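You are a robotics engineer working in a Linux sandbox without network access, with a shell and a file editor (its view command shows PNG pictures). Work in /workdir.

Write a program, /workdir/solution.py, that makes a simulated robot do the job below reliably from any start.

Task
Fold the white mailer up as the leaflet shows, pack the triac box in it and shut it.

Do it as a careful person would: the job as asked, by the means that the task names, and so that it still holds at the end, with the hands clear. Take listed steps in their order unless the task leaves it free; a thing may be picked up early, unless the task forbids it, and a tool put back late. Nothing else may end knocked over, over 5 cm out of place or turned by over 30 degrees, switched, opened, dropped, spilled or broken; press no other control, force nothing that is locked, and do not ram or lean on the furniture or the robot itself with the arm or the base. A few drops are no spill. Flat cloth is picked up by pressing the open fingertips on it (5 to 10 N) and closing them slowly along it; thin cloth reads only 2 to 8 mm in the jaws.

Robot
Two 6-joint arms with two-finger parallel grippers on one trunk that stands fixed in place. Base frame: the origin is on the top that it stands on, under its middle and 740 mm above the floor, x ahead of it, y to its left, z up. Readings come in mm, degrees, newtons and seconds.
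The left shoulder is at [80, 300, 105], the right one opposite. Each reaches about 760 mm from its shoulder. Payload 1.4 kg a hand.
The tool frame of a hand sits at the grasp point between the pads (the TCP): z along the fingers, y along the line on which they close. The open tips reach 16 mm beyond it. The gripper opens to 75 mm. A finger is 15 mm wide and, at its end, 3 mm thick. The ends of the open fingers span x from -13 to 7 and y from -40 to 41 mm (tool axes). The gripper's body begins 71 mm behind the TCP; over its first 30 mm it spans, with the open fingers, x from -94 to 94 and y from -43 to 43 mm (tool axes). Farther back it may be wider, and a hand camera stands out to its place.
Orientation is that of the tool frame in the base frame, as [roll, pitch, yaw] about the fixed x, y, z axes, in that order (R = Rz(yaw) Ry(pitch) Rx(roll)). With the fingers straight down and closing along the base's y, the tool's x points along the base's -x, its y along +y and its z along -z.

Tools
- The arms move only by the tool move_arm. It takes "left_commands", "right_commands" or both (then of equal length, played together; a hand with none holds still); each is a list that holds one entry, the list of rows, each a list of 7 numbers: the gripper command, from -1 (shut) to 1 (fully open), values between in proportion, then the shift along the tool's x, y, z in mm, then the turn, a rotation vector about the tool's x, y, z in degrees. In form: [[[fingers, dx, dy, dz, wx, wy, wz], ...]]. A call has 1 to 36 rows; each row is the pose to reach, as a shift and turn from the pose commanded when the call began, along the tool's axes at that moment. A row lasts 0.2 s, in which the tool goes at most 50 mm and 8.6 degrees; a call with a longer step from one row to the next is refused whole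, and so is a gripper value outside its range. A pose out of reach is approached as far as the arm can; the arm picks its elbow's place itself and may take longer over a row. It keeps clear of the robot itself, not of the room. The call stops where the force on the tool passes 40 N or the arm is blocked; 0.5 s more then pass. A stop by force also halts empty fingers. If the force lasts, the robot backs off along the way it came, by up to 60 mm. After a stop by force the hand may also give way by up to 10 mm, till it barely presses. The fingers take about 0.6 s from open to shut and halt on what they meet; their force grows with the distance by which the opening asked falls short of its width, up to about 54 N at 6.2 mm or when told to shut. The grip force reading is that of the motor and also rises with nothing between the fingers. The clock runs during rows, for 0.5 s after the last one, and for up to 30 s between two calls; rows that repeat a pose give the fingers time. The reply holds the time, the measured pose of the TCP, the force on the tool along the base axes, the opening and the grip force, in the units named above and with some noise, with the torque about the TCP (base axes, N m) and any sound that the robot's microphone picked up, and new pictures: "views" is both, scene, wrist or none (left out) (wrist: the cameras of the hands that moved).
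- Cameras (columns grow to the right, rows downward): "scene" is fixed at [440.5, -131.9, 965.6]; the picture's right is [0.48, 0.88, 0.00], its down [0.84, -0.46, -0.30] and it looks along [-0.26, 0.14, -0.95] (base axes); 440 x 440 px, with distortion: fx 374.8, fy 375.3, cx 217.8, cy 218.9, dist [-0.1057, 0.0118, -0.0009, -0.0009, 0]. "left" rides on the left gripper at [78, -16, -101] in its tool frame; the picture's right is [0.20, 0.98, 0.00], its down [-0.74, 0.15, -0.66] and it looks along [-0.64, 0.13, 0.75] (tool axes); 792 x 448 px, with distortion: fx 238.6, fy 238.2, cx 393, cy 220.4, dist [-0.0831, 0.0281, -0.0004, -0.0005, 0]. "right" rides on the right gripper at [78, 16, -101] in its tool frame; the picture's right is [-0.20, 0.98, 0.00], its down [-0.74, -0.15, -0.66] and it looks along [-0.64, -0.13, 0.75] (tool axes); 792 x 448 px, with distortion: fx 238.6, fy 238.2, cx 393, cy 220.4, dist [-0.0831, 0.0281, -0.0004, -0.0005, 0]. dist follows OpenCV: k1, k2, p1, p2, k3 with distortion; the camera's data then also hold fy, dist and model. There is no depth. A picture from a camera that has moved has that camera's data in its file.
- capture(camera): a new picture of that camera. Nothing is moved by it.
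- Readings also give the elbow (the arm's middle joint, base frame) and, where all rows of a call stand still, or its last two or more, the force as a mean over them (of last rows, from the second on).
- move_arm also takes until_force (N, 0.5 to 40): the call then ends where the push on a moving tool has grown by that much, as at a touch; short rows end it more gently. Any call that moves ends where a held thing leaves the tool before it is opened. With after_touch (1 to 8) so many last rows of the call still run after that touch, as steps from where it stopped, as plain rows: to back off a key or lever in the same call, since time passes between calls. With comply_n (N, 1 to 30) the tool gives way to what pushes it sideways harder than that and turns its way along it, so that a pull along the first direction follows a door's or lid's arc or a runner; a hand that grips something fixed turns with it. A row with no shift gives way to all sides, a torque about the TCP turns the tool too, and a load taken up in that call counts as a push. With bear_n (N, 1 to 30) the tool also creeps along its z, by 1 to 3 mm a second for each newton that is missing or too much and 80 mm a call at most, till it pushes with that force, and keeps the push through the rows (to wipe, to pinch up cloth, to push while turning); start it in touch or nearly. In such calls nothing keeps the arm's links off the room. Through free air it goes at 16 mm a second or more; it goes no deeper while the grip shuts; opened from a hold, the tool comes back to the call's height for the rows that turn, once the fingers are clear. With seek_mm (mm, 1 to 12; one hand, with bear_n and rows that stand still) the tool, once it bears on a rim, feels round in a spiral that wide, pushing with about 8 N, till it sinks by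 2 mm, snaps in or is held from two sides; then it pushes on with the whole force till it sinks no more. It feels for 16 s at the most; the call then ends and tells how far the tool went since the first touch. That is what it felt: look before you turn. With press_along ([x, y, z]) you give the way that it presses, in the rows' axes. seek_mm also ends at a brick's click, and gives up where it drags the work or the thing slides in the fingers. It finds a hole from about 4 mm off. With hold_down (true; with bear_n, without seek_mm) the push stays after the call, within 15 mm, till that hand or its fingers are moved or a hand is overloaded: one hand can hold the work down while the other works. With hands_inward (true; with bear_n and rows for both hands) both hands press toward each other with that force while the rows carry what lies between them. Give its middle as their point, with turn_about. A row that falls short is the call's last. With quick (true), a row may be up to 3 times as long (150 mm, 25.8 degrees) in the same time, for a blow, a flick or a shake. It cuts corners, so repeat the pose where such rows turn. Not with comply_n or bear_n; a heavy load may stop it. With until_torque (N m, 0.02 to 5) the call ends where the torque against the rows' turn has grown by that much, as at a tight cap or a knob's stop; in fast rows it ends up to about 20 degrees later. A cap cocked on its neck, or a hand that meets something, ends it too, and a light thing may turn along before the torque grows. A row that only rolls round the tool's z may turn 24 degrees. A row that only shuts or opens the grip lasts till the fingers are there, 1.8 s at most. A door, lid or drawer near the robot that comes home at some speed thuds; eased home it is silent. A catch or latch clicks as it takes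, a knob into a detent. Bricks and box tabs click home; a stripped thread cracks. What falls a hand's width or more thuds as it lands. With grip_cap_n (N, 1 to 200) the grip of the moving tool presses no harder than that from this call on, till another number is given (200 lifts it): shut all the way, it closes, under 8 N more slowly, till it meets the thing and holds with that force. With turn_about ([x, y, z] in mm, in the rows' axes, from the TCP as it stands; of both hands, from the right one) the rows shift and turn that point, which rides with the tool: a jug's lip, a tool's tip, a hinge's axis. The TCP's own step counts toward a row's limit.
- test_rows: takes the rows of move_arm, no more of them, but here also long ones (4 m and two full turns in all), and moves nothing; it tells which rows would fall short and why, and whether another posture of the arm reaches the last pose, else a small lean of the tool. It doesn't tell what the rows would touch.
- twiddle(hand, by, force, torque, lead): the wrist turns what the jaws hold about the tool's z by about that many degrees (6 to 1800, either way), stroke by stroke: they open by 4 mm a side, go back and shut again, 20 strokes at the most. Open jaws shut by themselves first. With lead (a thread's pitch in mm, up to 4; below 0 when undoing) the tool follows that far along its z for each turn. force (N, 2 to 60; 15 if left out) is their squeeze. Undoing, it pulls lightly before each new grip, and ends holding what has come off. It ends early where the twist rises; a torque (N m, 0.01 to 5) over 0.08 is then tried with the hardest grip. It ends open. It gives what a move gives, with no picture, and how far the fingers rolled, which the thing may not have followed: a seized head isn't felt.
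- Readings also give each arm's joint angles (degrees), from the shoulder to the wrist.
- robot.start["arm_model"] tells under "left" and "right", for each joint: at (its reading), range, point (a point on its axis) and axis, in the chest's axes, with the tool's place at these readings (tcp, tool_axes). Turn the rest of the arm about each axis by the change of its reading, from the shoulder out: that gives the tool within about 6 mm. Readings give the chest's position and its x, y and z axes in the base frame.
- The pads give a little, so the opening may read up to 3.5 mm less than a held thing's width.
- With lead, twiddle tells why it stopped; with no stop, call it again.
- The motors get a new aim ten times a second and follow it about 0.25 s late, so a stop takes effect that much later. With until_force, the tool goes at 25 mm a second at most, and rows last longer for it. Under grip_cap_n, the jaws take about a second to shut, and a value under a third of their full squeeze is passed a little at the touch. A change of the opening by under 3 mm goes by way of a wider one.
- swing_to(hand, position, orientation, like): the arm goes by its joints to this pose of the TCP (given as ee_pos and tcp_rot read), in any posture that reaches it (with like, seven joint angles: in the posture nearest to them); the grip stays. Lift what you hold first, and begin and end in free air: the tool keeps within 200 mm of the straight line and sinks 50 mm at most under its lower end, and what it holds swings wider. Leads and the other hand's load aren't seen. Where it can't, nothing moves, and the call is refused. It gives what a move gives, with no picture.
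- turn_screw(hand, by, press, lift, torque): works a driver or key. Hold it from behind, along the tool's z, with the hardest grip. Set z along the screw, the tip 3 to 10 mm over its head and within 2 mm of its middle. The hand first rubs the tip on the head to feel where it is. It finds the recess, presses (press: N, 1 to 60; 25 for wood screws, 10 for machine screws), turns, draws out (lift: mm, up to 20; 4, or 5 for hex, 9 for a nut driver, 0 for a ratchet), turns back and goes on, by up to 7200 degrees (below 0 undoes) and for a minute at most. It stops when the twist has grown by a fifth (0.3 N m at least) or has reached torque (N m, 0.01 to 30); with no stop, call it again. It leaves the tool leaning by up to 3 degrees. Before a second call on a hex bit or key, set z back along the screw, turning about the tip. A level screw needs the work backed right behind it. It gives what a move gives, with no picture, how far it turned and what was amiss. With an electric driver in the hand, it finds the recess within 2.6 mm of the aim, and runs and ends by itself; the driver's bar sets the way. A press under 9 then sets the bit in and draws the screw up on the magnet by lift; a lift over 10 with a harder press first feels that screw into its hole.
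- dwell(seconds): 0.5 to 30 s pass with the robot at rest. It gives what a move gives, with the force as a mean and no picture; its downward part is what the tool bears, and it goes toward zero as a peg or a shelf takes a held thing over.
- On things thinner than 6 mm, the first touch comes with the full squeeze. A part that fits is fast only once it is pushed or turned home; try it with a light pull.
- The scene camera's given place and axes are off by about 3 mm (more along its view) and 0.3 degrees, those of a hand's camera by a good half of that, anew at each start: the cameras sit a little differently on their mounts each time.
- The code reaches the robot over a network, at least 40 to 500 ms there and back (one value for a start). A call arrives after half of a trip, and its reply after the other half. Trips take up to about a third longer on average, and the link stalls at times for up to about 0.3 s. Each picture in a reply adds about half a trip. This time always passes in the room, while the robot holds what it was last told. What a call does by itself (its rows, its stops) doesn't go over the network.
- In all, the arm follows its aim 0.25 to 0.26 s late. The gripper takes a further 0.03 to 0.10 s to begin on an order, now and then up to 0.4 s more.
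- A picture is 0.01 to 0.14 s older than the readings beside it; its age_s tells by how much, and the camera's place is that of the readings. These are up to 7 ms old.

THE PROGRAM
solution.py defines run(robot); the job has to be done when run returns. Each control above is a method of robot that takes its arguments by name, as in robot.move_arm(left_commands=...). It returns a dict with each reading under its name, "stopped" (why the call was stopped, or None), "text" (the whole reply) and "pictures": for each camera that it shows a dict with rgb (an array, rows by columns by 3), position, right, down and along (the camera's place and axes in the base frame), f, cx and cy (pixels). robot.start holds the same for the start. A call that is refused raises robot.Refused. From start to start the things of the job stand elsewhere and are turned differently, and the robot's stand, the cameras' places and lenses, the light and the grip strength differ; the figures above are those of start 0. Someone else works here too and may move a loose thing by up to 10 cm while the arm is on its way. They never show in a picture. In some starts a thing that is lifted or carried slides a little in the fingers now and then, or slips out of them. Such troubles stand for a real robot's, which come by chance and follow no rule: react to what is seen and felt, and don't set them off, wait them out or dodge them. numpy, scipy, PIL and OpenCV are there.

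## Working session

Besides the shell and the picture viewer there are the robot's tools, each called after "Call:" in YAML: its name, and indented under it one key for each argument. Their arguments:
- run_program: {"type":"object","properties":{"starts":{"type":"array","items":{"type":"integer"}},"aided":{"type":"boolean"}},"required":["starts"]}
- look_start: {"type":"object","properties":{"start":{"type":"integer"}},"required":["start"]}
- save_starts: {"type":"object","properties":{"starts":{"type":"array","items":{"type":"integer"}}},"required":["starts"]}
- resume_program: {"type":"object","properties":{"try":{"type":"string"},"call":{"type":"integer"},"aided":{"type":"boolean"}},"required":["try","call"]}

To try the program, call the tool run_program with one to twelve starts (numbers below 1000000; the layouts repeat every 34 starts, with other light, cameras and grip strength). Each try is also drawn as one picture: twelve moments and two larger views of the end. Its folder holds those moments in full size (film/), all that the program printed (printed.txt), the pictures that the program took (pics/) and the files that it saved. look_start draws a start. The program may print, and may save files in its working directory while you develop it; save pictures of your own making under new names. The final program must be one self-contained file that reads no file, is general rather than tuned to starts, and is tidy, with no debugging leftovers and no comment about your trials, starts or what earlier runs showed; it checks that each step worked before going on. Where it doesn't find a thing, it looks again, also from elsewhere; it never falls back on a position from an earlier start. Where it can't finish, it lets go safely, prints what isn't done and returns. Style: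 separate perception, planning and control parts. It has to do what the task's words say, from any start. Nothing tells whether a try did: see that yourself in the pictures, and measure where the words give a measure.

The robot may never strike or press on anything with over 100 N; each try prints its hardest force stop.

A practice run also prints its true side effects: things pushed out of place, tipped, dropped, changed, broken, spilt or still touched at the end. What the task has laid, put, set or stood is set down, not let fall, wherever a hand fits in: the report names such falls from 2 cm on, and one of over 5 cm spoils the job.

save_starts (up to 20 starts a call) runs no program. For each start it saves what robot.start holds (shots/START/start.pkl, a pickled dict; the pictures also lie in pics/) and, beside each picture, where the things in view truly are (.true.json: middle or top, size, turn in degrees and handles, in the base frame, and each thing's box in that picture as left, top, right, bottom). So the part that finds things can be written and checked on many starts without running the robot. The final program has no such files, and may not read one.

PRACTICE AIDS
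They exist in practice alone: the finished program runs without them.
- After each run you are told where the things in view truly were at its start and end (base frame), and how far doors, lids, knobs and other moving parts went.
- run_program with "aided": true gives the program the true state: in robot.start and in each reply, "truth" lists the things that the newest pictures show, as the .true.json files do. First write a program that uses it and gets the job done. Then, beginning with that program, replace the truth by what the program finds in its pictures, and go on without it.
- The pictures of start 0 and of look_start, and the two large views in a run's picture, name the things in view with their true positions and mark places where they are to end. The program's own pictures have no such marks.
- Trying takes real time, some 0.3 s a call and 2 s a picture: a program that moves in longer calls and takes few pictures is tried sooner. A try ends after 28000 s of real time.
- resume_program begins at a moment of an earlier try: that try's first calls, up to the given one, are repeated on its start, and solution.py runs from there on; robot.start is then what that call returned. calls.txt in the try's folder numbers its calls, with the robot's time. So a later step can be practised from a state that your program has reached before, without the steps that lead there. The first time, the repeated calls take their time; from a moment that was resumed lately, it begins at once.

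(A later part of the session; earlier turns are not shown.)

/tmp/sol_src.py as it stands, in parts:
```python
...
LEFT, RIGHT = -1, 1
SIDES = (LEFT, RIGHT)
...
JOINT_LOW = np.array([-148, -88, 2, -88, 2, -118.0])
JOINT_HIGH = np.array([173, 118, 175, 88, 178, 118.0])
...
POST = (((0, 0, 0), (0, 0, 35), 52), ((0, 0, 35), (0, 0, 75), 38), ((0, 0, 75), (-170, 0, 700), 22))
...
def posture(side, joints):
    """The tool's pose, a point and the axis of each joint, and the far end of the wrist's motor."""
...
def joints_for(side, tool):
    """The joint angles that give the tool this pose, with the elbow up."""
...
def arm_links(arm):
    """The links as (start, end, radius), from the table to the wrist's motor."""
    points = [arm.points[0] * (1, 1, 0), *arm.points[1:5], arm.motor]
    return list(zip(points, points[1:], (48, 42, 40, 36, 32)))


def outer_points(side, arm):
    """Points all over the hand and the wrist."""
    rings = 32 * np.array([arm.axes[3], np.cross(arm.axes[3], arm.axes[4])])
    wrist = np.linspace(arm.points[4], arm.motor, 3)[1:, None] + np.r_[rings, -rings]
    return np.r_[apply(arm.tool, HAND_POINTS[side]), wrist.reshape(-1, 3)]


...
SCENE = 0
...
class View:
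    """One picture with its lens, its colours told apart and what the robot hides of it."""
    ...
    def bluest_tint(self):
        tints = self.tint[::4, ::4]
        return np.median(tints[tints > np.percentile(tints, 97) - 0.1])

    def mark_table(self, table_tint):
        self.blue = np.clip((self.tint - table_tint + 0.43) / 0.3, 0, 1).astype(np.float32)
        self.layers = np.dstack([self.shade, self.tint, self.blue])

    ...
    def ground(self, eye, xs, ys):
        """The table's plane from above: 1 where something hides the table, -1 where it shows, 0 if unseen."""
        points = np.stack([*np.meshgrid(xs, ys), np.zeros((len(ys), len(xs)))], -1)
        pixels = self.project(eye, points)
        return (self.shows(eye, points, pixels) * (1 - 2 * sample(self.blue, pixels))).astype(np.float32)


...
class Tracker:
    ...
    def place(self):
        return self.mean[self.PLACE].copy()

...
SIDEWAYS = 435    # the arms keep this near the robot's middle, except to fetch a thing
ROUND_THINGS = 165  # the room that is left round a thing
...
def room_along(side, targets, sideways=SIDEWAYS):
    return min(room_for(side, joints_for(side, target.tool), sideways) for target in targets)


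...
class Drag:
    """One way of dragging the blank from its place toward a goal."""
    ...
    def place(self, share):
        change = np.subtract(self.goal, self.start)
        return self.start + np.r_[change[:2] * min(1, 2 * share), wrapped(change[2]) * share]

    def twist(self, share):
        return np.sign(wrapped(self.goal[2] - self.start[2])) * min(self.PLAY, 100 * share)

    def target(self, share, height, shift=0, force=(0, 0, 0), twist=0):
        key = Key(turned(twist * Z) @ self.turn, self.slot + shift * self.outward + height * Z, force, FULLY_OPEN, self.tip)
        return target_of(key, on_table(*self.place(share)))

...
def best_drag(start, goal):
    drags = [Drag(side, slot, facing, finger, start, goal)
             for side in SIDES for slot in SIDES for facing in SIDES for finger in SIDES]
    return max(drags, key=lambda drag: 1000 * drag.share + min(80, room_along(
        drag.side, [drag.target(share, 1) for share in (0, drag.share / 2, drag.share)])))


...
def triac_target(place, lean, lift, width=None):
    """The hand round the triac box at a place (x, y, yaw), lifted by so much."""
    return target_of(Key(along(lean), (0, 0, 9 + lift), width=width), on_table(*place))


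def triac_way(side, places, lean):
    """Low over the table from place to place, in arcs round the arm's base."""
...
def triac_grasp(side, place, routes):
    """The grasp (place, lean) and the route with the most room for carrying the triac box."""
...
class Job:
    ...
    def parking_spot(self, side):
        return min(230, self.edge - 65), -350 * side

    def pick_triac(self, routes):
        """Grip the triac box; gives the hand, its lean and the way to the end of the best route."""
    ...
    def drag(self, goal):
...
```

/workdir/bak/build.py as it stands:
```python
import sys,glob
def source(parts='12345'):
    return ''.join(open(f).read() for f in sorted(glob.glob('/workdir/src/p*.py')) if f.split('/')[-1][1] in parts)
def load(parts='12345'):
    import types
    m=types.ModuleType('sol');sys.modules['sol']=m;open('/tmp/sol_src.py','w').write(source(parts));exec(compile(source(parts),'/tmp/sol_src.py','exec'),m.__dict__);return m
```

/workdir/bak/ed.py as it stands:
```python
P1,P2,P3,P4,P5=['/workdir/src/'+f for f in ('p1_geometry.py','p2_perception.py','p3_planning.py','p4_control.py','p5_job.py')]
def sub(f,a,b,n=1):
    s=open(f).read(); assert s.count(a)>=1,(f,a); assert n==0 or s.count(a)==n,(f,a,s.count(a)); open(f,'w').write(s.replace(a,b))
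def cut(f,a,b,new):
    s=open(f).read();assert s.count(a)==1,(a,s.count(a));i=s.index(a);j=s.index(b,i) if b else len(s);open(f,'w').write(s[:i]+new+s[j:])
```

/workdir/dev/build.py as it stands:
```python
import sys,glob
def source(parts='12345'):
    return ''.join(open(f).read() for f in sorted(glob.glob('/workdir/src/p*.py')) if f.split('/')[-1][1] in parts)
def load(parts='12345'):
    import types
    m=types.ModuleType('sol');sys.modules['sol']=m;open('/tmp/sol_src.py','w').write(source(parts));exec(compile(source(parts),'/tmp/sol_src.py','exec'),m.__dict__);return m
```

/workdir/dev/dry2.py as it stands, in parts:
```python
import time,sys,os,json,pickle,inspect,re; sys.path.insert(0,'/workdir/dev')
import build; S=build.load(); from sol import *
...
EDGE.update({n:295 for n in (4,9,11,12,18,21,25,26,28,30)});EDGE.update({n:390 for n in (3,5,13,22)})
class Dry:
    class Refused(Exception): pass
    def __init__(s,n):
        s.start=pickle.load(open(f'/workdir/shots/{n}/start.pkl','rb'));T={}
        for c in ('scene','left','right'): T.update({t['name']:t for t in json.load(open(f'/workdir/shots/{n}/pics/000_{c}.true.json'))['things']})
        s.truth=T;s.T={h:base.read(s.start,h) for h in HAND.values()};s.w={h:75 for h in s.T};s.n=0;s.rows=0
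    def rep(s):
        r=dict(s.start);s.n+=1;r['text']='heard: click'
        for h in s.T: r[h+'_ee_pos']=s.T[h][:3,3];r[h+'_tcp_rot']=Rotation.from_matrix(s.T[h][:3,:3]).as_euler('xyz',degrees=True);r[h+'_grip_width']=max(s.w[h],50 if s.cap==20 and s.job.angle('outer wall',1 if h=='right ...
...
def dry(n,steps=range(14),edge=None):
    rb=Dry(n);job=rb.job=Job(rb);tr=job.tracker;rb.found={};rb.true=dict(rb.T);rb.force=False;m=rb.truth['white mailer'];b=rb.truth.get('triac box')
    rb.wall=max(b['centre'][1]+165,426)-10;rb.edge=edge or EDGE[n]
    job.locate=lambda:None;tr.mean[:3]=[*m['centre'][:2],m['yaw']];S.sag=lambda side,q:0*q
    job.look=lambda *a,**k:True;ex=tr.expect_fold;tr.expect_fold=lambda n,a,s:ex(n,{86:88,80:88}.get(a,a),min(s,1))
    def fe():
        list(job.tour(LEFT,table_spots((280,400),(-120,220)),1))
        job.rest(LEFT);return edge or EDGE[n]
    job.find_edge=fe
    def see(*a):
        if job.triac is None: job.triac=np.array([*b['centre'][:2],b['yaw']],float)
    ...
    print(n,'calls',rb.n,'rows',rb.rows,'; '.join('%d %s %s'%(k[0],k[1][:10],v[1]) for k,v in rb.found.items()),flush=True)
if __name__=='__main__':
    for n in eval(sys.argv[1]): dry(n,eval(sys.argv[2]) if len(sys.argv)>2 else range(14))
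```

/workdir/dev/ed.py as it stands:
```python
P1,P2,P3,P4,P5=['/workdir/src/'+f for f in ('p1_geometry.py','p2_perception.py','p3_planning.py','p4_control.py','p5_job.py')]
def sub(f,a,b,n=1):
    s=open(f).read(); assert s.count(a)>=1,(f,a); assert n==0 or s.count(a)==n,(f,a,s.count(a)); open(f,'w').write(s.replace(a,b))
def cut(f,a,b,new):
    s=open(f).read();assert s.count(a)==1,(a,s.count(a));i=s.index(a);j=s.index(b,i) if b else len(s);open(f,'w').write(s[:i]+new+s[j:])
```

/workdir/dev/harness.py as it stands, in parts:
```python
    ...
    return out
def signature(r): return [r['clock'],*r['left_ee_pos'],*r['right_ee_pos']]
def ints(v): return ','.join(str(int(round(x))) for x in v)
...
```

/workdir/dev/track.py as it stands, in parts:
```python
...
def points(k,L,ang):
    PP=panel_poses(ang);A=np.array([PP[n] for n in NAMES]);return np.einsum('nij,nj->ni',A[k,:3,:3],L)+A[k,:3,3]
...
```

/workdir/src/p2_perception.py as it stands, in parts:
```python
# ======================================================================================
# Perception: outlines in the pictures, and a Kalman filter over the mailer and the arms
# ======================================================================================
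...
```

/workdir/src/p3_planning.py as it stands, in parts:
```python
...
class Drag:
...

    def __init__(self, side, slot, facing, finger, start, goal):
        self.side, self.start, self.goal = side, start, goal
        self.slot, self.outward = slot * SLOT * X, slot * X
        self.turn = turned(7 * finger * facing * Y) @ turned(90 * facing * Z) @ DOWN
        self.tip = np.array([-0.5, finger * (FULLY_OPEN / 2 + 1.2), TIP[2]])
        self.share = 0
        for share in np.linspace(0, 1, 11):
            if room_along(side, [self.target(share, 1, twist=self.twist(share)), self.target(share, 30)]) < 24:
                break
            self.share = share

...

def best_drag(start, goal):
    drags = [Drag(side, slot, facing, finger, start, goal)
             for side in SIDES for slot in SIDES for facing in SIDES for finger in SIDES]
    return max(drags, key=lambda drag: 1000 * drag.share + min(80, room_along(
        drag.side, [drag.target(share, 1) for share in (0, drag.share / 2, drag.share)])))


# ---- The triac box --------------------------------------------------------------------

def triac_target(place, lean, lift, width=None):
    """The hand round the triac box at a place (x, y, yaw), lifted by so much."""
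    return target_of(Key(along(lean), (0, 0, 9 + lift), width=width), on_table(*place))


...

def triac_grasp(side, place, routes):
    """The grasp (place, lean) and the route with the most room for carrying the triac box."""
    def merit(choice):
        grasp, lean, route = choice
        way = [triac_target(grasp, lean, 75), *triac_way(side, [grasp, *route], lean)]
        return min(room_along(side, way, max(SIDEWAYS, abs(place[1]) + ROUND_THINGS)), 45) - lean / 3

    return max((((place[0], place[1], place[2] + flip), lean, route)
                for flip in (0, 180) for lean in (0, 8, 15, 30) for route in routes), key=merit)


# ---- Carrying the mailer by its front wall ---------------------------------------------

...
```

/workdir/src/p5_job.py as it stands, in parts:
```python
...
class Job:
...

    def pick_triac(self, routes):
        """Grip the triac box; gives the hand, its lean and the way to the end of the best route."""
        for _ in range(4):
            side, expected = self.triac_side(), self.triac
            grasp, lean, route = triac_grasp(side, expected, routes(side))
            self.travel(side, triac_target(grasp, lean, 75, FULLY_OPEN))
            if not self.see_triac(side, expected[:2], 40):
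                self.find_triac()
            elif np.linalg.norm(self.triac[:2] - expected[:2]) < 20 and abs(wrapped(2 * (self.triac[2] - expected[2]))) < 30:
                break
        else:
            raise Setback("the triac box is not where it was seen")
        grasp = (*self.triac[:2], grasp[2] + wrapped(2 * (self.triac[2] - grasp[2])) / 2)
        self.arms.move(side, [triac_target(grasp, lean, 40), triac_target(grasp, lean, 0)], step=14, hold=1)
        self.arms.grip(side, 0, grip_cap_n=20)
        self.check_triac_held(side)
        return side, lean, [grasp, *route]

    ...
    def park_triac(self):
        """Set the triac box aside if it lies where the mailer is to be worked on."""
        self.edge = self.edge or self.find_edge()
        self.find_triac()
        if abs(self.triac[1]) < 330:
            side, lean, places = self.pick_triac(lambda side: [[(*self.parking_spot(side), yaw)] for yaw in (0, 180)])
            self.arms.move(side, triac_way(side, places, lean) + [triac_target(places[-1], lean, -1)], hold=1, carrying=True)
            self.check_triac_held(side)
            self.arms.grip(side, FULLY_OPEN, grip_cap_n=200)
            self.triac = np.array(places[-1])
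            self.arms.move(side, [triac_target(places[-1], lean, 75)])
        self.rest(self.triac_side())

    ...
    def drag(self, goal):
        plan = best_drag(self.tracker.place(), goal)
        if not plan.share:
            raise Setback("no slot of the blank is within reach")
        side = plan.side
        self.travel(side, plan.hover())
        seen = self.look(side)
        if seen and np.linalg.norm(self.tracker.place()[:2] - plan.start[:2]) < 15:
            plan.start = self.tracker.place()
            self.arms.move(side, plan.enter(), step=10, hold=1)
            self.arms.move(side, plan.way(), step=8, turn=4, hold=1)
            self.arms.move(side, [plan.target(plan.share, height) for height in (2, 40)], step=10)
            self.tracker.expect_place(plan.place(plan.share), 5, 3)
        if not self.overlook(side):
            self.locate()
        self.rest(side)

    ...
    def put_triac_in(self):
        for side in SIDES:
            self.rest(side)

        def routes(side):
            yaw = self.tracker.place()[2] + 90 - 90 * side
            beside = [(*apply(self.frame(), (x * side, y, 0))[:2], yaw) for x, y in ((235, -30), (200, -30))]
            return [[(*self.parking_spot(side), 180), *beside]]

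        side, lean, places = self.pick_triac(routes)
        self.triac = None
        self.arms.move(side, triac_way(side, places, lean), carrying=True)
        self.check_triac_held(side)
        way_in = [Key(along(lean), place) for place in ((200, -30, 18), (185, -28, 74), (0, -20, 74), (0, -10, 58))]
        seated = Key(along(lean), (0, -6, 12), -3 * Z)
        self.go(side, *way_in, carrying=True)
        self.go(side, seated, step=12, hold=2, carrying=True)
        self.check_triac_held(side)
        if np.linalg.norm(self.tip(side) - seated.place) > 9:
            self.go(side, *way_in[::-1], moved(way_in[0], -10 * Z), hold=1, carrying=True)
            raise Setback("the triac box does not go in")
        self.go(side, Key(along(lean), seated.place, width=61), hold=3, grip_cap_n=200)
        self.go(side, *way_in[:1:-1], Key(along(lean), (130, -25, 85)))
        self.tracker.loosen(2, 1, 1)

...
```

```bash
cd /workdir && cat > dev/t_room.py <<'E'
import sys; sys.path.insert(0,'/workdir/dev')
from dry2 import *
def edge(views,sg):
    ys=sg*np.arange(380,900,2);votes=0
    for c,p in views:
        v=View(c,p);v.mark_table(v.bluest_tint());g=v.ground(v.told_pose,np.arange(-300,290,2),ys)
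        b=8;s=np.cumsum(g,0)/b;far=np.cumsum((g<-.5)[::-1],0)[::-1][2*b:]>b
        votes=votes+(np.clip(np.minimum(-(s[b:-b]-s[:-2*b]),s[2*b:]-s[b:-b]),0,1)*~far).sum(1)
    return int(ys[8+votes.argmax()]),int(votes.max())
for n in range(34):
    rb=Dry(n);P=rb.start['pictures'];b=rb.truth.get('triac box');m=rb.truth['white mailer']
    print(n,'L',edge([(LEFT,P['left'])],1),edge([(SCENE,P['scene'])],1),'R',edge([(RIGHT,P['right']),(SCENE,P['scene'])],-1),'triac',harness.ints([*b['centre'][:2],b['yaw']]),'mailer',harness.ints([*m['centre'][:2],m['yaw']]),'hand',harness.ints(rb.start['left_ee_pos']))
E
python dev/t_room.py
```

```text
0 L (474, 7) (490, 191) R (-396, 0) triac 95,148,-159 mailer 207,-106,72 hand 400,297,114
1 L (396, 0) (782, 114) R (-412, 4) triac 156,513,-122 mailer 215,161,55 hand 397,296,112
2 L (688, 94) (536, 46) R (-516, 109) triac 199,411,50 mailer 152,56,67 hand 159,541,112
3 L (444, 7) (446, 169) R (-766, 128) triac 169,102,-85 mailer 229,-225,88 hand 397,296,112
4 L (396, 0) (432, 183) R (-396, 0) triac 185,144,69 mailer 194,-152,98 hand 397,296,107
5 L (436, 4) (448, 187) R (-758, 50) triac 217,225,59 mailer 218,-74,109 hand 398,296,114
6 L (396, 0) (804, 85) R (-408, 42) triac 127,575,-125 mailer 160,140,98 hand 398,297,112
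7 L (452, 4) (494, 174) R (-714, 133) triac 195,229,8 mailer 177,-171,86 hand 400,297,102
8 L (676, 79) (700, 157) R (-508, 11) triac 205,367,-175 mailer 178,26,120 hand 159,542,112
9 L (396, 0) (642, 149) R (-396, 0) triac 44,480,-67 mailer 154,21,85 hand 398,296,112
10 L (688, 86) (674, 133) R (-520, 173) triac 151,426,-93 mailer 151,47,124 hand 68,572,106
11 L (396, 0) (722, 191) R (-486, 119) triac 71,448,177 mailer 182,118,106 hand 398,297,121
12 L (396, 0) (428, 193) R (-776, 36) triac 217,145,67 mailer 182,-173,98 hand 397,296,112
13 L (442, 5) (438, 55) R (-772, 91) triac 227,112,137 mailer 211,-150,70 hand 398,296,110
14 L (486, 9) (498, 178) R (-708, 136) triac 261,170,82 mailer 168,-106,96 hand 397,296,112
15 L (494, 9) (396, 0) R (-718, 79) triac 47,114,25 mailer 137,-108,95 hand 398,296,111
16 L (572, 0) (586, 197) R (-396, 0) triac 200,419,99 mailer 189,11,95 hand 398,296,112
17 L (478, 8) (488, 134) R (-712, 164) triac 250,208,39 mailer 148,-144,89 hand 398,296,105
18 L (396, 0) (424, 182) R (-770, 151) triac 184,138,169 mailer 206,-170,90 hand 398,296,112
19 L (472, 8) (510, 187) R (-706, 105) triac 219,129,5 mailer 241,-129,87 hand 399,296,112
20 L (558, 2) (586, 163) R (-618, 132) triac 251,311,-96 mailer 163,-56,61 hand 398,297,110
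21 L (568, 0) (532, 165) R (-396, 0) triac 184,211,126 mailer 150,-69,121 hand 397,296,112
22 L (438, 5) (442, 198) R (-396, 0) triac 294,259,34 mailer 212,-150,83 hand 397,296,114
23 L (438, 9) (444, 53) R (-396, 0) triac 145,111,-137 mailer 207,-138,116 hand 393,296,120
24 L (396, 0) (792, 168) R (-416, 4) triac 127,531,-2 mailer 208,210,75 hand 399,296,112
25 L (396, 0) (450, 172) R (-758, 106) triac 67,138,-176 mailer 212,-89,93 hand 398,296,112
26 L (396, 0) (438, 187) R (-396, 0) triac 71,124,27 mailer 197,-137,107 hand 400,296,107
27 L (470, 7) (480, 138) R (-396, 0) triac 200,189,-160 mailer 253,-52,101 hand 399,297,111
28 L (746, 45) (736, 123) R (-396, 0) triac 161,436,-159 mailer 115,99,91 hand 69,572,110
29 L (396, 0) (582, 191) R (-396, 0) triac 200,400,149 mailer 150,73,81 hand 398,296,112
30 L (396, 0) (432, 99) R (-396, 0) triac 189,181,1 mailer 205,-178,101 hand 399,296,111
31 L (396, 0) (416, 13) R (-562, 5) triac 190,-247,129 mailer 150,70,-64 hand 398,296,120
32 L (486, 10) (498, 75) R (-396, 0) triac 188,196,81 mailer 225,-141,108 hand 397,296,112
33 L (520, 10) (538, 162) R (-396, 0) triac 228,252,-118 mailer 252,-7,89 hand 398,297,111
```

```bash
cd /workdir && cat > /tmp/a.py <<'E'
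import sys; sys.path.insert(0,'/workdir/dev')
from dry2 import *
def terms(side,q):
    arm=posture(side,q);hand=outer_points(side,arm)
    r=dict(J=4*np.min([q-JOINT_LOW,JOINT_HIGH-q]),back=hand[:,0].min()+90,elb=435-abs(arm.points[2,1])-50,hy=435-np.abs(hand[:,1]).max(),oth=230-(side*hand[:,1]).max())
    fo=np.linspace(arm.points[2],arm.points[4],8)
    for nm,pts,g,obs in (('post',hand,0,POST),('self',hand,0,arm_links(arm)[:2]),('fpost',fo,40,POST)):
        r[nm]=min(np.linalg.norm(pts-a-np.outer(np.clip((pts-a)@np.subtract(b,a)/(np.subtract(b,a)@np.subtract(b,a)),0,1),np.subtract(b,a)),axis=1).min()-rad-g for a,b,rad in obs)
    return r
if __name__=='__main__':
  for n in (0,15,21,25,26,27,7):
    rb=Dry(n);b=rb.truth['triac box'];p=(*b['centre'][:2],b['yaw']);side=LEFT
    routes=[[(230,350,y)] for y in (0,180)]
    g,lean,route=triac_grasp(side,p,routes);print(n,np.round(g),lean,route)
    for flip in (0,180):
      for l in (-15,0,15,30,45):
        gg=(p[0],p[1],p[2]+flip);R=[terms(side,joints_for(side,triac_target(gg,l,h).tool)) for h in (75,0)]
        s={k:int(min(r[k] for r in R)) for k in R[0]}
        if min(s.values())>-30: print('   ',flip,l,{k:v for k,v in s.items() if v<30})
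E
python /tmp/a.py
```

```text
0 [  95.  148. -159.] 0 [(230, 350, 180)]
    0 -15 {}
    0 0 {'elb': 1}
    0 15 {'elb': -5}
    0 30 {'J': -4, 'elb': 23, 'post': 23}
    180 -15 {'post': 0}
    180 0 {'elb': 0}
    180 15 {'elb': -10}
    180 30 {'J': 29, 'elb': 12}
    180 45 {'J': -27}
15 [ 47. 114. 205.] 0 [(230, 350, 180)]
    0 -15 {'back': -11, 'post': -5, 'fpost': 14}
    0 0 {'post': -16}
    0 15 {'elb': 7, 'post': 11}
    0 30 {'elb': -7}
    0 45 {'elb': 10}
    180 -15 {'elb': 4}
    180 0 {'elb': 3, 'post': 12}
    180 15 {'J': -12, 'back': 11, 'post': 5}
21 [184. 211. 126.] 0 [(230, 350, 180)]
    0 -15 {'self': 12}
    0 0 {'self': -13}
25 [ 67. 138.   4.] 0 [(230, 350, 180)]
    0 -15 {}
    0 0 {'elb': 3}
    0 15 {'back': 14, 'elb': -3}
    0 30 {'J': 19, 'back': -4, 'elb': 21, 'post': 17}
    180 -15 {'back': -4, 'post': 7}
    180 0 {'elb': 4, 'post': 22}
    180 15 {'elb': -4}
    180 30 {'J': 24, 'elb': 19}
26 [ 71. 124. 207.] 0 [(230, 350, 180)]
    0 -15 {'back': 20, 'post': -16, 'fpost': 23}
    0 0 {'post': -2}
    0 15 {'elb': 0, 'post': 24}
    0 30 {'elb': -2}
    0 45 {'elb': 26}
    180 -15 {'elb': 13}
    180 0 {'elb': 0, 'post': 21}
    180 15 {'J': 9, 'elb': 19, 'post': 5}
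27 [200. 189.  20.] 0 [(230, 350, 180)]
    0 -15 {}
    0 0 {}
    0 15 {}
    0 30 {'elb': -1}
    0 45 {'elb': -6}
    180 -15 {'elb': -7}
    180 0 {'elb': 12}
    180 15 {'J': -23}
7 [195. 229. 188.] 0 [(230, 350, 180)]
    180 -15 {}
    180 0 {}
    180 15 {'elb': 27, 'self': 24}
    180 30 {'elb': -25, 'self': 16}
```

```bash
cd /workdir && python - <<'E'
import sys; sys.path.insert(0,'/workdir/dev')
from ed import *
cut(P3,'def triac_grasp(','# ---- Carrying','''def triac_grasp(side, place, routes, leans):
    """The grasp, the lean and the route with the most room for picking the triac box up and carrying it."""
    sideways = max(SIDEWAYS, abs(place[1]) + ROUND_THINGS)

    def merit(choice):
        grasp, lean, route = choice
        ways = [triac_target(grasp, lean, lift) for lift in (75, 0)], triac_way(side, [grasp, *route], lean)
        return sum(min(room_along(side, way, sideways), 30) for way in ways) - abs(lean) / 3

    return max((((place[0], place[1], place[2] + flip), lean, route)
                for flip in (0, 180) for lean in leans for route in routes), key=merit)


''')
sub(P5,"def pick_triac(self, routes):","def pick_triac(self, routes, leans):")
sub(P5,"triac_grasp(side, expected, routes(side))","triac_grasp(side, expected, routes(side), leans)")
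sub(P5,"""            side, lean, places = self.pick_triac(lambda side: [[(*self.parking_spot(side), yaw)] for yaw in (0, 180)])
""","""            side, lean, places = self.pick_triac(lambda side: [[(*self.parking_spot(side), yaw)] for yaw in (0, 180)],
                                                 (0, -10, -20, 15, 30))
""")
sub(P5,"self.pick_triac(routes)","self.pick_triac(routes, (0, 8, 15, 30))")
sub('/workdir/dev/dry2.py',"rb.wall=max(b['centre'][1]+165,426)-10","rb.wall=WALL[n]-10")
sub('/workdir/dev/dry2.py',"class Dry:","WALL=[480,780,686,444,426,440,702,490,680,645,680,720,426,434,490,490,580,484,424,500,580,540,434,440,790,447,435,476,740,582,430,600,490,520]\nclass Dry:")
E
cat > /tmp/b.py <<'E'
import sys; sys.path.insert(0,'/tmp')
from a import *
start=np.array([115,99,91.]);goal=np.array([245,38,180.])
for side in SIDES:
  for slot in SIDES:
    for facing in SIDES:
      for finger in SIDES:
        d=Drag(side,slot,facing,finger,start,goal);out=[]
        for sh in (0,.1,.3):
            R=[terms(side,joints_for(side,t.tool)) for t in (d.target(sh,1,twist=d.twist(sh)),d.target(sh,30))];s={k:int(min(r[k] for r in R)) for k in R[0]}
            out.append({k:v for k,v in s.items() if v<24})
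        if min([99,*out[0].values()])>0: print(side,slot,facing,finger,d.share,out)
E
python /tmp/b.py
```

```text
-1 -1 1 -1 0 [{'post': 3}, {}, {}]
-1 -1 1 1 0 [{'post': 3}, {}, {}]
-1 1 1 1 0 [{'elb': 14}, {}, {}]
1 -1 1 -1 0 [{'post': 23}, {}, {}]
1 -1 1 1 0 [{'post': 1}, {}, {}]
```

```bash
cd /workdir && python - <<'E'
import sys; sys.path.insert(0,'/workdir/dev')
from ed import *
sub(P3,"def __init__(self, side, slot, facing, finger, start, goal):","def __init__(self, side, slot, facing, finger, start, goal, room):")
sub(P3,"self.target(share, 30)]) < 24:","self.target(share, 30)]) < room:")
cut(P3,'def best_drag(','# ---- The triac box','''def best_drag(start, goal):
    """The drag that gets farthest with room to spare; None if there is none."""
    for room in (24, 18, 10):
        drags = [Drag(side, slot, facing, finger, start, goal, room)
                 for side in SIDES for slot in SIDES for facing in SIDES for finger in SIDES]
        best = max(drags, key=lambda drag: 1000 * drag.share + min(80, room_along(
            drag.side, [drag.target(share, 1) for share in (0, drag.share / 2, drag.share)])))
        if best.share:
            return best
    return None


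''')
sub(P5,"        if not plan.share:","        if plan is None:")
E
export OMP_NUM_THREADS=1; (timeout 560 python dev/dry2.py "[0,15,21,25,28,3,23]" "range(3)" > /tmp/d1 2>&1 & timeout 560 python dev/dry2.py "[26,27,7,30,22,14,1]" "range(3)" > /tmp/d2 2>&1; wait); cat /tmp/d1 /tmp/d2 | sort -n | sed 's/calls [0-9]* rows//' | cut -c1-220
```

```text
0  585 1 park_triac l.J4 4
1  544 2 drag r.J4 2
3  540 
7  481 1 park_triac l.J4 4
14  582 1 park_triac l.J4 4; 2 drag r.J4 4
15  621 1 park_triac l.J4 4; 2 drag r.J4 4
21  475 1 park_triac l.J4 4
22  617 
23  512 1 park_triac l.J4 4; 2 drag l.post 15; 2 drag l.cpost 5
25  441 1 park_triac l.J4 4
26  472 1 park_triac l.J4 4
27  479 1 park_triac l.J4 4
28  434 
30  489 1 park_triac l.J4 4; 2 drag l.post 18
```

```bash
cd /workdir && ./mk tries=3
```

```text
(no output)
```

Call:
run_program:
  starts: [34,35,36,42,44,49,55,59,60,62,46,54]
  aided: true

```text
start 34: the program ran to its end; ended at 104 s after 40 calls; force stops 0; side effects: none; picture: runs/051_start34/film.png
truly, at the start (base frame, mm): white mailer middle [207.0, -106.0, 2.0], turned 72.0 degrees; triac box middle [95.0, 148.0, 14.0], turned -159.0 degrees; white mailer inside top [203.0, -105.0, 3.0], turned 72.0 degrees; white mailer left front ear middle [243.0, -231.0, 2.0], turned to -0.0 degrees (shut 90.0, open 0.0); white mailer front wall middle [278.0, -130.0, 2.0], turned to 0.0 degrees (shut 90.0, open 0.0); white mailer left outer wall middle [171.0, -213.0, 2.0], turned to -0.0 degrees (shut 90.0, open 0.0); white mailer left wall top middle [162.0, -239.0, 2.0], turned to -0.0 degrees (shut 90.0, open 0.0); white mailer left inner wall middle [154.0, -264.0, 2.0], turned to 0.0 degrees (shut 90.0, open 0.0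); white mailer right inner wall middle [259.0, 52.0, 2.0], turned to 0.0 degrees (shut 90.0, open 0.0); white mailer right front ear middle [311.0, -28.0, 2.0], turned to -0.0 degrees (shut 90.0, open 0.0); white mailer right wall top middle [251.0, 27.0, 2.0], turned to 0.0 degrees (shut 90.0, open 0.0); white mailer left back ear middle [103.0, -184.0, 2.0], turned to 0.0 degrees (shut 90.0, open 0.0); white mailer right outer wall middle [242.0, 1.0, 2.0], turned to -0.0 degrees (shut 90.0, open 0.0); white mailer back wall middle [135.0, -82.0, 2.0], turned to -0.0 degrees (shut 90.0, open 0.0); white mailer right back ear middle [170.0, 19.0, 2.0], turned to 0.0 degrees (shut 90.0, open 0.0); white mailer left lid wing middle [34.0, -148.0, 2.0], turned to 0.0 degrees (shut 90.0, open 0.0)
truly, at the end (base frame, mm): white mailer middle [207.0, -106.0, 2.0], turned 72.0 degrees; triac box middle [95.0, 148.0, 14.0], turned -159.0 degrees; white mailer inside top [203.0, -105.0, 3.0], turned 72.0 degrees; white mailer left front ear middle [243.0, -231.0, 2.0], turned to -0.0 degrees (shut 90.0, open 0.0); white mailer left wall top middle [162.0, -239.0, 2.0], turned to -0.0 degrees (shut 90.0, open 0.0); white mailer left inner wall middle [154.0, -264.0, 2.0], turned to 0.0 degrees (shut 90.0, open 0.0); white mailer left outer wall middle [171.0, -213.0, 2.0], turned to -0.0 degrees (shut 90.0, open 0.0); white mailer front wall middle [278.0, -130.0, 2.0], turned to 0.0 degrees (shut 90.0, open 0.0); white mailer right inner wall middle [259.0, 52.0, 2.0], turned to 0.0 degrees (shut 90.0, open 0.0); white mailer left back ear middle [103.0, -184.0, 2.0], turned to 0.0 degrees (shut 90.0, open 0.0); white mailer right wall top middle [251.0, 27.0, 2.0],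 turned to 0.0 degrees (shut 90.0, open 0.0); white mailer right front ear middle [311.0, -28.0, 2.0], turned to -0.0 degrees (shut 90.0, open 0.0); white mailer back wall middle [135.0, -82.0, 2.0], turned to -0.0 degrees (shut 90.0, open 0.0); white mailer right outer wall middle [242.0, 1.0, 2.0], turned to -0.0 degrees (shut 90.0, open 0.0); white mailer right back ear middle [170.0, 19.0, 2.0], turned to 0.0 degrees (shut 90.0, open 0.0); white mailer left lid wing middle [34.0, -148.0, 2.0], turned to 0.0 degrees (shut 90.0, open 0.0)
truly, parts that move: white mailer left front ear turns from 90 (shut) to 0 (open) degrees: -0 at the start, -0 to -0 on the way, -0 at the end; white mailer front wall turns from 90 (shut) to 0 (open) degrees: 0 at the start, 0 to 0 on the way, 0 at the end; white mailer left outer wall turns from 90 (shut) to 0 (open) degrees: -0 at the start, -0 to -0 on the way, -0 at the end; white mailer left wall top turns from 90 (shut) to 0 (open) degrees: -0 at the start, -0 to -0 on the way, -0 at the end; white mailer left inner wall turns from 90 (shut) to 0 (open) degrees: 0 at the start, 0 to 0 on the way, 0 at the end; white mailer right inner wall turns from 90 (shut) to 0 (open) degrees: 0 at the start, 0 to 0 on the way, 0 at the end; white mailer right front ear turns from 90 (shut) to 0 (open) degrees: -0 at the start, -0 to -0 on the way, -0 at the end; white mailer right wall top turns from 90 (shut) to 0 (open) degrees: 0 at the start, 0 to 0 on the way, 0 at the end

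start 35: the program ran to its end; ended at 1102 s after 460 calls; force stops 0; side effects: none; picture: runs/051_start35/film.png
truly, at the start (base frame, mm): white mailer middle [215.0, 161.0, 2.0], turned 55.0 degrees; triac box middle [156.0, 513.0, 14.0], turned -122.0 degrees; white mailer inside top [212.0, 164.0, 3.0], turned 55.0 degrees; white mailer right inner wall middle [311.0, 298.0, 2.0], turned to 0.0 degrees (shut 90.0, open 0.0); white mailer right wall top middle [296.0, 276.0, 2.0], turned to 0.0 degrees (shut 90.0, open 0.0); white mailer right front ear middle [337.0, 206.0, 2.0], turned to -0.0 degrees (shut 90.0, open 0.0); white mailer right outer wall middle [280.0, 253.0, 2.0], turned to -0.0 degrees (shut 90.0, open 0.0); white mailer right back ear middle [216.0, 292.0, 2.0], turned to 0.0 degrees (shut 90.0, open 0.0); white mailer front wall middle [277.0, 118.0, 2.0], turned to 0.0 degrees (shut 90.0, open 0.0); white mailer right lid wing middle [146.0, 325.0, 2.0], turned to 0.0 degrees (shut 90.0, open 0.0); white mailer back wall middle [153.0, 205.0, 2.0], turned to -0.0 degrees (shut 90.0, open 0.0); white mailer lid middle [93.0, 247.0, 2.0], turned to -0.0 degrees (shut 90.0, open 0.0); white mailer left front ear middle [215.0, 31.0, 2.0], turned to -0.0 degrees (shut 90.0, open 0.0); white mailer left outer wall middle [151.0, 69.0, 2.0], turned to -0.0 degrees (shut 90.0, open 0.0); white mailer left back ear middle [93.0, 116.0, 2.0], turned to 0.0 degrees (shut 90.0, open 0.0); white mailer left wall top middle [135.0, 47.0, 2.0], turned to -0.0 degrees (shut 90.0, open 0.0)
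truly, at the end (base frame, mm): white mailer middle [258.0, 34.0, 2.0], turned -87.0 degrees; triac box middle [248.0, 33.0, 17.0], turned 92.0 degrees; white mailer inside top [262.0, 34.0, 3.0], turned -87.0 degrees; white mailer left wall top middle [253.0, 119.0, 50.0], turned to 80.4 degrees (shut 90.0, open 0.0); white mailer left outer wall middle [253.0, 122.0, 26.0], turned to 89.5 degrees (shut 90.0, open 0.0); white mailer left inner wall middle [254.0, 115.0, 27.0], turned to 98.6 degrees (shut 90.0, open 0.0); white mailer left lid wing middle [254.0, 108.0, 31.0], turned to 100.6 degrees (shut 90.0, open 0.0); white mailer right wall top middle [262.0, -51.0, 50.0], turned to 82.1 degrees (shut 90.0, open 0.0); white mailer right back ear middle [291.0, -49.0, 24.0], turned to 89.4 degrees (shut 90.0, open 0.0); white mailer right outer wall middle [262.0, -54.0, 26.0], turned to 89.4 degrees (shut 90.0, open 0.0); white mailer right inner wall middle [262.0, -47.0, 27.0], turned to 97.0 degrees (shut 90.0, open 0.0); white mailer right lid wing middle [261.0, -40.0, 31.0], turned to 100.7 degrees (shut 90.0, open 0.0); white mailer back wall middle [309.0, 37.0, 26.0], turned to 91.6 degrees (shut 90.0, open 0.0); white mailer lid middle [258.0, 34.0, 47.0], turned to 90.9 degrees (shut 90.0, open 0.0); white mailer tuck flap middle [209.0, 31.0, 25.0], turned to 88.5 degrees (shut 90.0, open 0.0); white mailer front wall middle [205.0, 31.0, 25.0], turned to 86.3 degrees (shut 90.0, open 0.0)
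truly, parts that move: white mailer right inner wall turns from 90 (shut) to 0 (open) degrees: 0 at the start, 0 to 100.1 on the way, 97 at the end; white mailer right wall top turns from 90 (shut) to 0 (open) degrees: 0 at the start, 0 to 99.2 on the way, 82.1 at the end; white mailer right front ear turns from 90 (shut) to 0 (open) degrees: -0 at the start, -52.6 to 153 on the way, 89.4 at the end; white mailer right outer wall turns from 90 (shut) to 0 (open) degrees: -0 at the start, -0.1 to 90.6 on the way, 89.4 at the end; white mailer right back ear turns from 90 (shut) to 0 (open) degrees: 0 at the start, -24.9 to 151.6 on the way, 89.4 at the end; white mailer front wall turns from 90 (shut) to 0 (open) degrees: 0 at the start, 0 to 152.8 on the way, 86.3 at the end; white mailer right lid wing turns from 90 (shut) to 0 (open) degrees: 0 at the start, 0 to 172 on the way, 100.7 at the end; white mailer back wall turns from 90 (shut) to 0 (open) degrees: -0 at the start, -0 to 146.7 on the way, 91.6 at the end

start 36: the program ran to its end; ended at 1034 s after 410 calls; force stops 0; side effects: none; picture: runs/051_start36/film.png
truly, at the start (base frame, mm): white mailer middle [152.0, 56.0, 2.0], turned 67.0 degrees; triac box middle [199.0, 411.0, 14.0], turned 50.0 degrees; white mailer inside top [148.0, 58.0, 3.0], turned 67.0 degrees; white mailer left front ear middle [179.0, -71.0, 2.0], turned to -0.0 degrees (shut 90.0, open 0.0); white mailer right inner wall middle [217.0, 209.0, 2.0], turned to 0.0 degrees (shut 90.0, open 0.0); white mailer right lid wing middle [50.0, 202.0, 2.0], turned to 0.0 degrees (shut 90.0, open 0.0); white mailer right back ear middle [126.0, 184.0, 2.0], turned to 0.0 degrees (shut 90.0, open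 0.0); white mailer right wall top middle [207.0, 185.0, 2.0], turned to 0.0 degrees (shut 90.0, open 0.0); white mailer front wall middle [221.0, 27.0, 2.0], turned to 0.0 degrees (shut 90.0, open 0.0); white mailer left inner wall middle [87.0, -97.0, 2.0], turned to 0.0 degrees (shut 90.0, open 0.0); white mailer left wall top middle [98.0, -73.0, 2.0], turned to -0.0 degrees (shut 90.0, open 0.0); white mailer right outer wall middle [196.0, 160.0, 2.0], turned to -0.0 degrees (shut 90.0, open 0.0); white mailer left outer wall middle [108.0, -47.0, 2.0], turned to -0.0 degrees (shut 90.0, open 0.0); white mailer right front ear middle [262.0, 126.0, 2.0], turned to -0.0 degrees (shut 90.0, open 0.0)
truly, at the end (base frame, mm): white mailer middle [256.0, 34.0, 2.0], turned -89.0 degrees; triac box middle [244.0, 38.0, 17.0], turned -89.0 degrees; white mailer inside top [260.0, 34.0, 3.0], turned -89.0 degrees; white mailer left wall top middle [254.0, 119.0, 50.0], turned to 80.1 degrees (shut 90.0, open 0.0); white mailer left outer wall middle [254.0, 122.0, 26.0], turned to 89.5 degrees (shut 90.0, open 0.0); white mailer left inner wall middle [255.0, 115.0, 27.0], turned to 98.9 degrees (shut 90.0, open 0.0); white mailer left lid wing middle [254.0, 107.0, 31.0], turned to 101.0 degrees (shut 90.0, open 0.0); white mailer right wall top middle [257.0, -52.0, 50.0], turned to 78.2 degrees (shut 90.0, open 0.0); white mailer right back ear middle [286.0, -51.0, 24.0], turned to 89.5 degrees (shut 90.0, open 0.0); white mailer right outer wall middle [257.0, -55.0, 26.0], turned to 89.5 degrees (shut 90.0, open 0.0); white mailer right inner wall middle [257.0, -48.0, 28.0], turned to 100.8 degrees (shut 90.0, open 0.0); white mailer back wall middle [307.0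, 35.0, 26.0], turned to 91.6 degrees (shut 90.0, open 0.0); white mailer lid middle [256.0, 34.0, 47.0], turned to 90.8 degrees (shut 90.0, open 0.0); white mailer right lid wing middle [257.0, -41.0, 31.0], turned to 99.4 degrees (shut 90.0, open 0.0); white mailer tuck flap middle [207.0, 33.0, 25.0], turned to 88.5 degrees (shut 90.0, open 0.0); white mailer front wall middle [203.0, 33.0, 25.0], turned to 85.7 degrees (shut 90.0, open 0.0)
truly, parts that move: white mailer left front ear turns from 90 (shut) to 0 (open) degrees: -0 at the start, -32.9 to 154.6 on the way, 89.7 at the end; white mailer right inner wall turns from 90 (shut) to 0 (open) degrees: 0 at the start, 0 to 111.8 on the way, 100.8 at the end; white mailer right lid wing turns from 90 (shut) to 0 (open) degrees: 0 at the start, 0 to 172 on the way, 99.4 at the end; white mailer right back ear turns from 90 (shut) to 0 (open) degrees: 0 at the start, -45 to 150.7 on the way, 89.5 at the end; white mailer right wall top turns from 90 (shut) to 0 (open) degrees: 0 at the start, 0 to 98.7 on the way, 78.2 at the end; white mailer front wall turns from 90 (shut) to 0 (open) degrees: 0 at the start, 0 to 147.8 on the way, 85.7 at the end; white mailer left inner wall turns from 90 (shut) to 0 (open) degrees: 0 at the start, 0 to 110.7 on the way, 98.9 at the end; white mailer left wall top turns from 90 (shut) to 0 (open) degrees: -0 at the start, -0 to 98.8 on the way, 80.1 at the end

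start 42: the program ran to its end; ended at 1012 s after 390 calls; force stops 0; side effects: none; picture: runs/051_start42/film.png
truly, at the start (base frame, mm): white mailer middle [178.0, 26.0, 2.0], turned 120.0 degrees; triac box middle [205.0, 367.0, 14.0], turned -175.0 degrees; white mailer inside top [174.0, 24.0, 3.0], turned 120.0 degrees; white mailer left inner wall middle [260.0, -118.0, 2.0], turned to 0.0 degrees (shut 90.0, open 0.0); white mailer left wall top middle [247.0, -95.0, 2.0], turned to -0.0 degrees (shut 90.0, open 0.0); white mailer left outer wall middle [233.0, -71.0, 2.0], turned to -0.0 degrees (shut 90.0, open 0.0); white mailer left front ear middle [295.0, -30.0, 2.0], turned to -0.0 degrees (shut 90.0, open 0.0); white mailer left back ear middle [166.0, -103.0, 2.0], turned to 0.0 degrees (shut 90.0, open 0.0); white mailer left lid wing middle [93.0, -130.0, 2.0], turned to 0.0 degrees (shut 90.0, open 0.0); white mailer right inner wall middle [95.0, 171.0, 2.0], turned to 0.0 degrees (shut 90.0, open 0.0); white mailer right front ear middle [189.0, 156.0, 2.0], turned to -0.0 degrees (shut 90.0, open 0.0); white mailer front wall middle [243.0, 64.0, 2.0], turned to 0.0 degrees (shut 90.0, open 0.0); white mailer right wall top middle [108.0, 148.0, 2.0], turned to 0.0 degrees (shut 90.0, open 0.0); white mailer back wall middle [112.0, -11.0, 2.0], turned to -0.0 degrees (shut 90.0, open 0.0); white mailer right outer wall middle [122.0, 124.0, 2.0], turned to -0.0 degrees (shut 90.0, open 0.0); white mailer lid middle [48.0, -48.0, 2.0], turned to -0.0 degrees (shut 90.0, open 0.0)
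truly, at the end (base frame, mm): white mailer middle [251.0, 31.0, 2.0], turned -84.0 degrees; triac box middle [241.0, 36.0, 17.0], turned 96.0 degrees; white mailer inside top [255.0, 31.0, 3.0], turned -84.0 degrees; white mailer left wall top middle [243.0, 116.0, 50.0], turned to 85.7 degrees (shut 90.0, open 0.0); white mailer left outer wall middle [242.0, 119.0, 26.0], turned to 89.4 degrees (shut 90.0, open 0.0); white mailer left lid wing middle [244.0, 104.0, 30.0], turned to 101.1 degrees (shut 90.0, open 0.0); white mailer right wall top middle [260.0, -54.0, 50.0], turned to 81.0 degrees (shut 90.0, open 0.0); white mailer right outer wall middle [260.0, -57.0, 26.0], turned to 89.5 degrees (shut 90.0, open 0.0); white mailer right back ear middle [288.0, -51.0, 24.0], turned to 89.4 degrees (shut 90.0, open 0.0); white mailer right inner wall middle [259.0, -50.0, 27.0], turned to 98.1 degrees (shut 90.0, open 0.0); white mailer right lid wing middle [258.0, -42.0, 30.0], turned to 101.3 degrees (shut 90.0, open 0.0); white mailer back wall middle [302.0, 36.0, 26.0], turned to 91.6 degrees (shut 90.0, open 0.0); white mailer lid middle [251.0, 31.0, 47.0], turned to 91.0 degrees (shut 90.0, open 0.0); white mailer tuck flap middle [202.0, 26.0, 24.0], turned to 88.2 degrees (shut 90.0, open 0.0); white mailer front wall middle [197.0, 26.0, 25.0], turned to 83.1 degrees (shut 90.0, open 0.0); scrap tray middle [55.0, -595.0, 13.0], turned 88.0 degrees
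truly, parts that move: white mailer left inner wall turns from 90 (shut) to 0 (open) degrees: 0 at the start, 0 to 105.8 on the way, 93.4 at the end; white mailer left wall top turns from 90 (shut) to 0 (open) degrees: -0 at the start, -0 to 99 on the way, 85.7 at the end; white mailer left outer wall turns from 90 (shut) to 0 (open) degrees: -0 at the start, -0 to 90.7 on the way, 89.4 at the end; white mailer left front ear turns from 90 (shut) to 0 (open) degrees: -0 at the start, -47 to 152.7 on the way, 89.6 at the end; white mailer left back ear turns from 90 (shut) to 0 (open) degrees: 0 at the start, -34.8 to 148.8 on the way, 89.4 at the end; white mailer left lid wing turns from 90 (shut) to 0 (open) degrees: 0 at the start, 0 to 172 on the way, 101.1 at the end; white mailer right inner wall turns from 90 (shut) to 0 (open) degrees: 0 at the start, 0 to 109.1 on the way, 98.1 at the end; white mailer right front ear turns from 90 (shut) to 0 (open) degrees: -0 at the start, -47 to 154.1 on the way, 89.4 at the end

start 44: the program ran to its end; ended at 1153 s after 421 calls; force stops 0; side effects: none; picture: runs/051_start44/film.png
truly, at the start (base frame, mm): white mailer middle [151.0, 47.0, 2.0], turned 124.0 degrees; triac box middle [151.0, 426.0, 14.0], turned -93.0 degrees; white mailer inside top [148.0, 45.0, 3.0], turned 124.0 degrees; white mailer left inner wall middle [243.0, -92.0, 2.0], turned to 0.0 degrees (shut 90.0, open 0.0); white mailer left wall top middle [229.0, -70.0, 2.0], turned to -0.0 degrees (shut 90.0, open 0.0); white mailer left outer wall middle [214.0, -47.0, 2.0], turned to -0.0 degrees (shut 90.0, open 0.0); white mailer left front ear middle [272.0, -1.0, 2.0], turned to -0.0 degrees (shut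 90.0, open 0.0); white mailer left back ear middle [149.0, -83.0, 2.0], turned to 0.0 degrees (shut 90.0, open 0.0); white mailer left lid wing middle [78.0, -115.0, 2.0], turned to 0.0 degrees (shut 90.0, open 0.0); white mailer right inner wall middle [59.0, 185.0, 2.0], turned to 0.0 degrees (shut 90.0, open 0.0); white mailer right front ear middle [154.0, 177.0, 2.0], turned to -0.0 degrees (shut 90.0, open 0.0); white mailer right wall top middle [74.0, 163.0, 2.0], turned to 0.0 degrees (shut 90.0, open 0.0); white mailer front wall middle [214.0, 89.0, 2.0], turned to 0.0 degrees (shut 90.0, open 0.0); white mailer right outer wall middle [89.0, 141.0, 2.0], turned to -0.0 degrees (shut 90.0, open 0.0); white mailer back wall middle [88.0, 5.0, 2.0], turned to -0.0 degrees (shut 90.0, open 0.0)
truly, at the end (base frame, mm): white mailer middle [259.0, 34.0, 2.0], turned -88.0 degrees; triac box middle [249.0, 36.0, 17.0], turned 91.0 degrees; white mailer inside top [263.0, 34.0, 3.0], turned -88.0 degrees; white mailer left wall top middle [257.0, 119.0, 50.0], turned to 81.0 degrees (shut 90.0, open 0.0); white mailer left outer wall middle [257.0, 122.0, 26.0], turned to 89.5 degrees (shut 90.0, open 0.0); white mailer left inner wall middle [257.0, 115.0, 27.0], turned to 98.1 degrees (shut 90.0, open 0.0); white mailer left lid wing middle [257.0, 107.0, 31.0], turned to 101.4 degrees (shut 90.0, open 0.0); white mailer right wall top middle [262.0, -52.0, 50.0], turned to 76.5 degrees (shut 90.0, open 0.0); white mailer right back ear middle [290.0, -51.0, 24.0], turned to 89.5 degrees (shut 90.0, open 0.0); white mailer right outer wall middle [262.0, -55.0, 26.0], turned to 89.6 degrees (shut 90.0, open 0.0); white mailer right inner wall middle [261.0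, -48.0, 28.0], turned to 102.4 degrees (shut 90.0, open 0.0); white mailer right lid wing middle [261.0, -40.0, 31.0], turned to 101.3 degrees (shut 90.0, open 0.0); white mailer back wall middle [310.0, 35.0, 26.0], turned to 91.6 degrees (shut 90.0, open 0.0); white mailer lid middle [260.0, 34.0, 47.0], turned to 90.9 degrees (shut 90.0, open 0.0); white mailer tuck flap middle [210.0, 32.0, 25.0], turned to 88.5 degrees (shut 90.0, open 0.0); white mailer front wall middle [206.0, 32.0, 25.0], turned to 86.8 degrees (shut 90.0, open 0.0)
truly, parts that move: white mailer left inner wall turns from 90 (shut) to 0 (open) degrees: 0 at the start, 0 to 113.8 on the way, 98.1 at the end; white mailer left wall top turns from 90 (shut) to 0 (open) degrees: -0 at the start, -0 to 98.6 on the way, 81 at the end; white mailer left outer wall turns from 90 (shut) to 0 (open) degrees: -0 at the start, -0.1 to 90.6 on the way, 89.5 at the end; white mailer left front ear turns from 90 (shut) to 0 (open) degrees: -0 at the start, -49.6 to 154.7 on the way, 89.4 at the end; white mailer left back ear turns from 90 (shut) to 0 (open) degrees: 0 at the start, -36.2 to 149.6 on the way, 89.4 at the end; white mailer left lid wing turns from 90 (shut) to 0 (open) degrees: 0 at the start, 0 to 172 on the way, 101.4 at the end; white mailer right inner wall turns from 90 (shut) to 0 (open) degrees: 0 at the start, 0 to 116 on the way, 102.4 at the end; white mailer right front ear turns from 90 (shut) to 0 (open) degrees: -0 at the start, -53.1 to 154.3 on the way, 89.4 at the end

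start 49: the program ran to its end; ended at 979 s after 405 calls; force stops 0; side effects: none; picture: runs/051_start49/film.png
truly, at the start (base frame, mm): white mailer middle [137.0, -108.0, 2.0], turned 95.0 degrees; triac box middle [47.0, 114.0, 14.0], turned 25.0 degrees; white mailer inside top [133.0, -108.0, 3.0], turned 95.0 degrees; white mailer left front ear middle [220.0, -208.0, 2.0], turned to -0.0 degrees (shut 90.0, open 0.0); white mailer left inner wall middle [152.0, -274.0, 2.0], turned to 0.0 degrees (shut 90.0, open 0.0); white mailer left wall top middle [149.0, -247.0, 2.0], turned to -0.0 degrees (shut 90.0, open 0.0); white mailer left outer wall middle [147.0, -220.0, 2.0], turned to -0.0 degrees (shut 90.0, open 0.0); white mailer front wall middle [212.0, -101.0, 2.0], turned to 0.0 degrees (shut 90.0, open 0.0); white mailer left back ear middle [73.0, -221.0, 2.0], turned to 0.0 degrees (shut 90.0, open 0.0); white mailer back wall middle [62.0, -114.0, 2.0], turned to -0.0 degrees (shut 90.0, open 0.0); white mailer right outer wall middle [128.0, 4.0, 2.0], turned to -0.0 degrees (shut 90.0, open 0.0); white mailer left lid wing middle [-5.0, -214.0, 2.0], turned to 0.0 degrees (shut 90.0, open 0.0)
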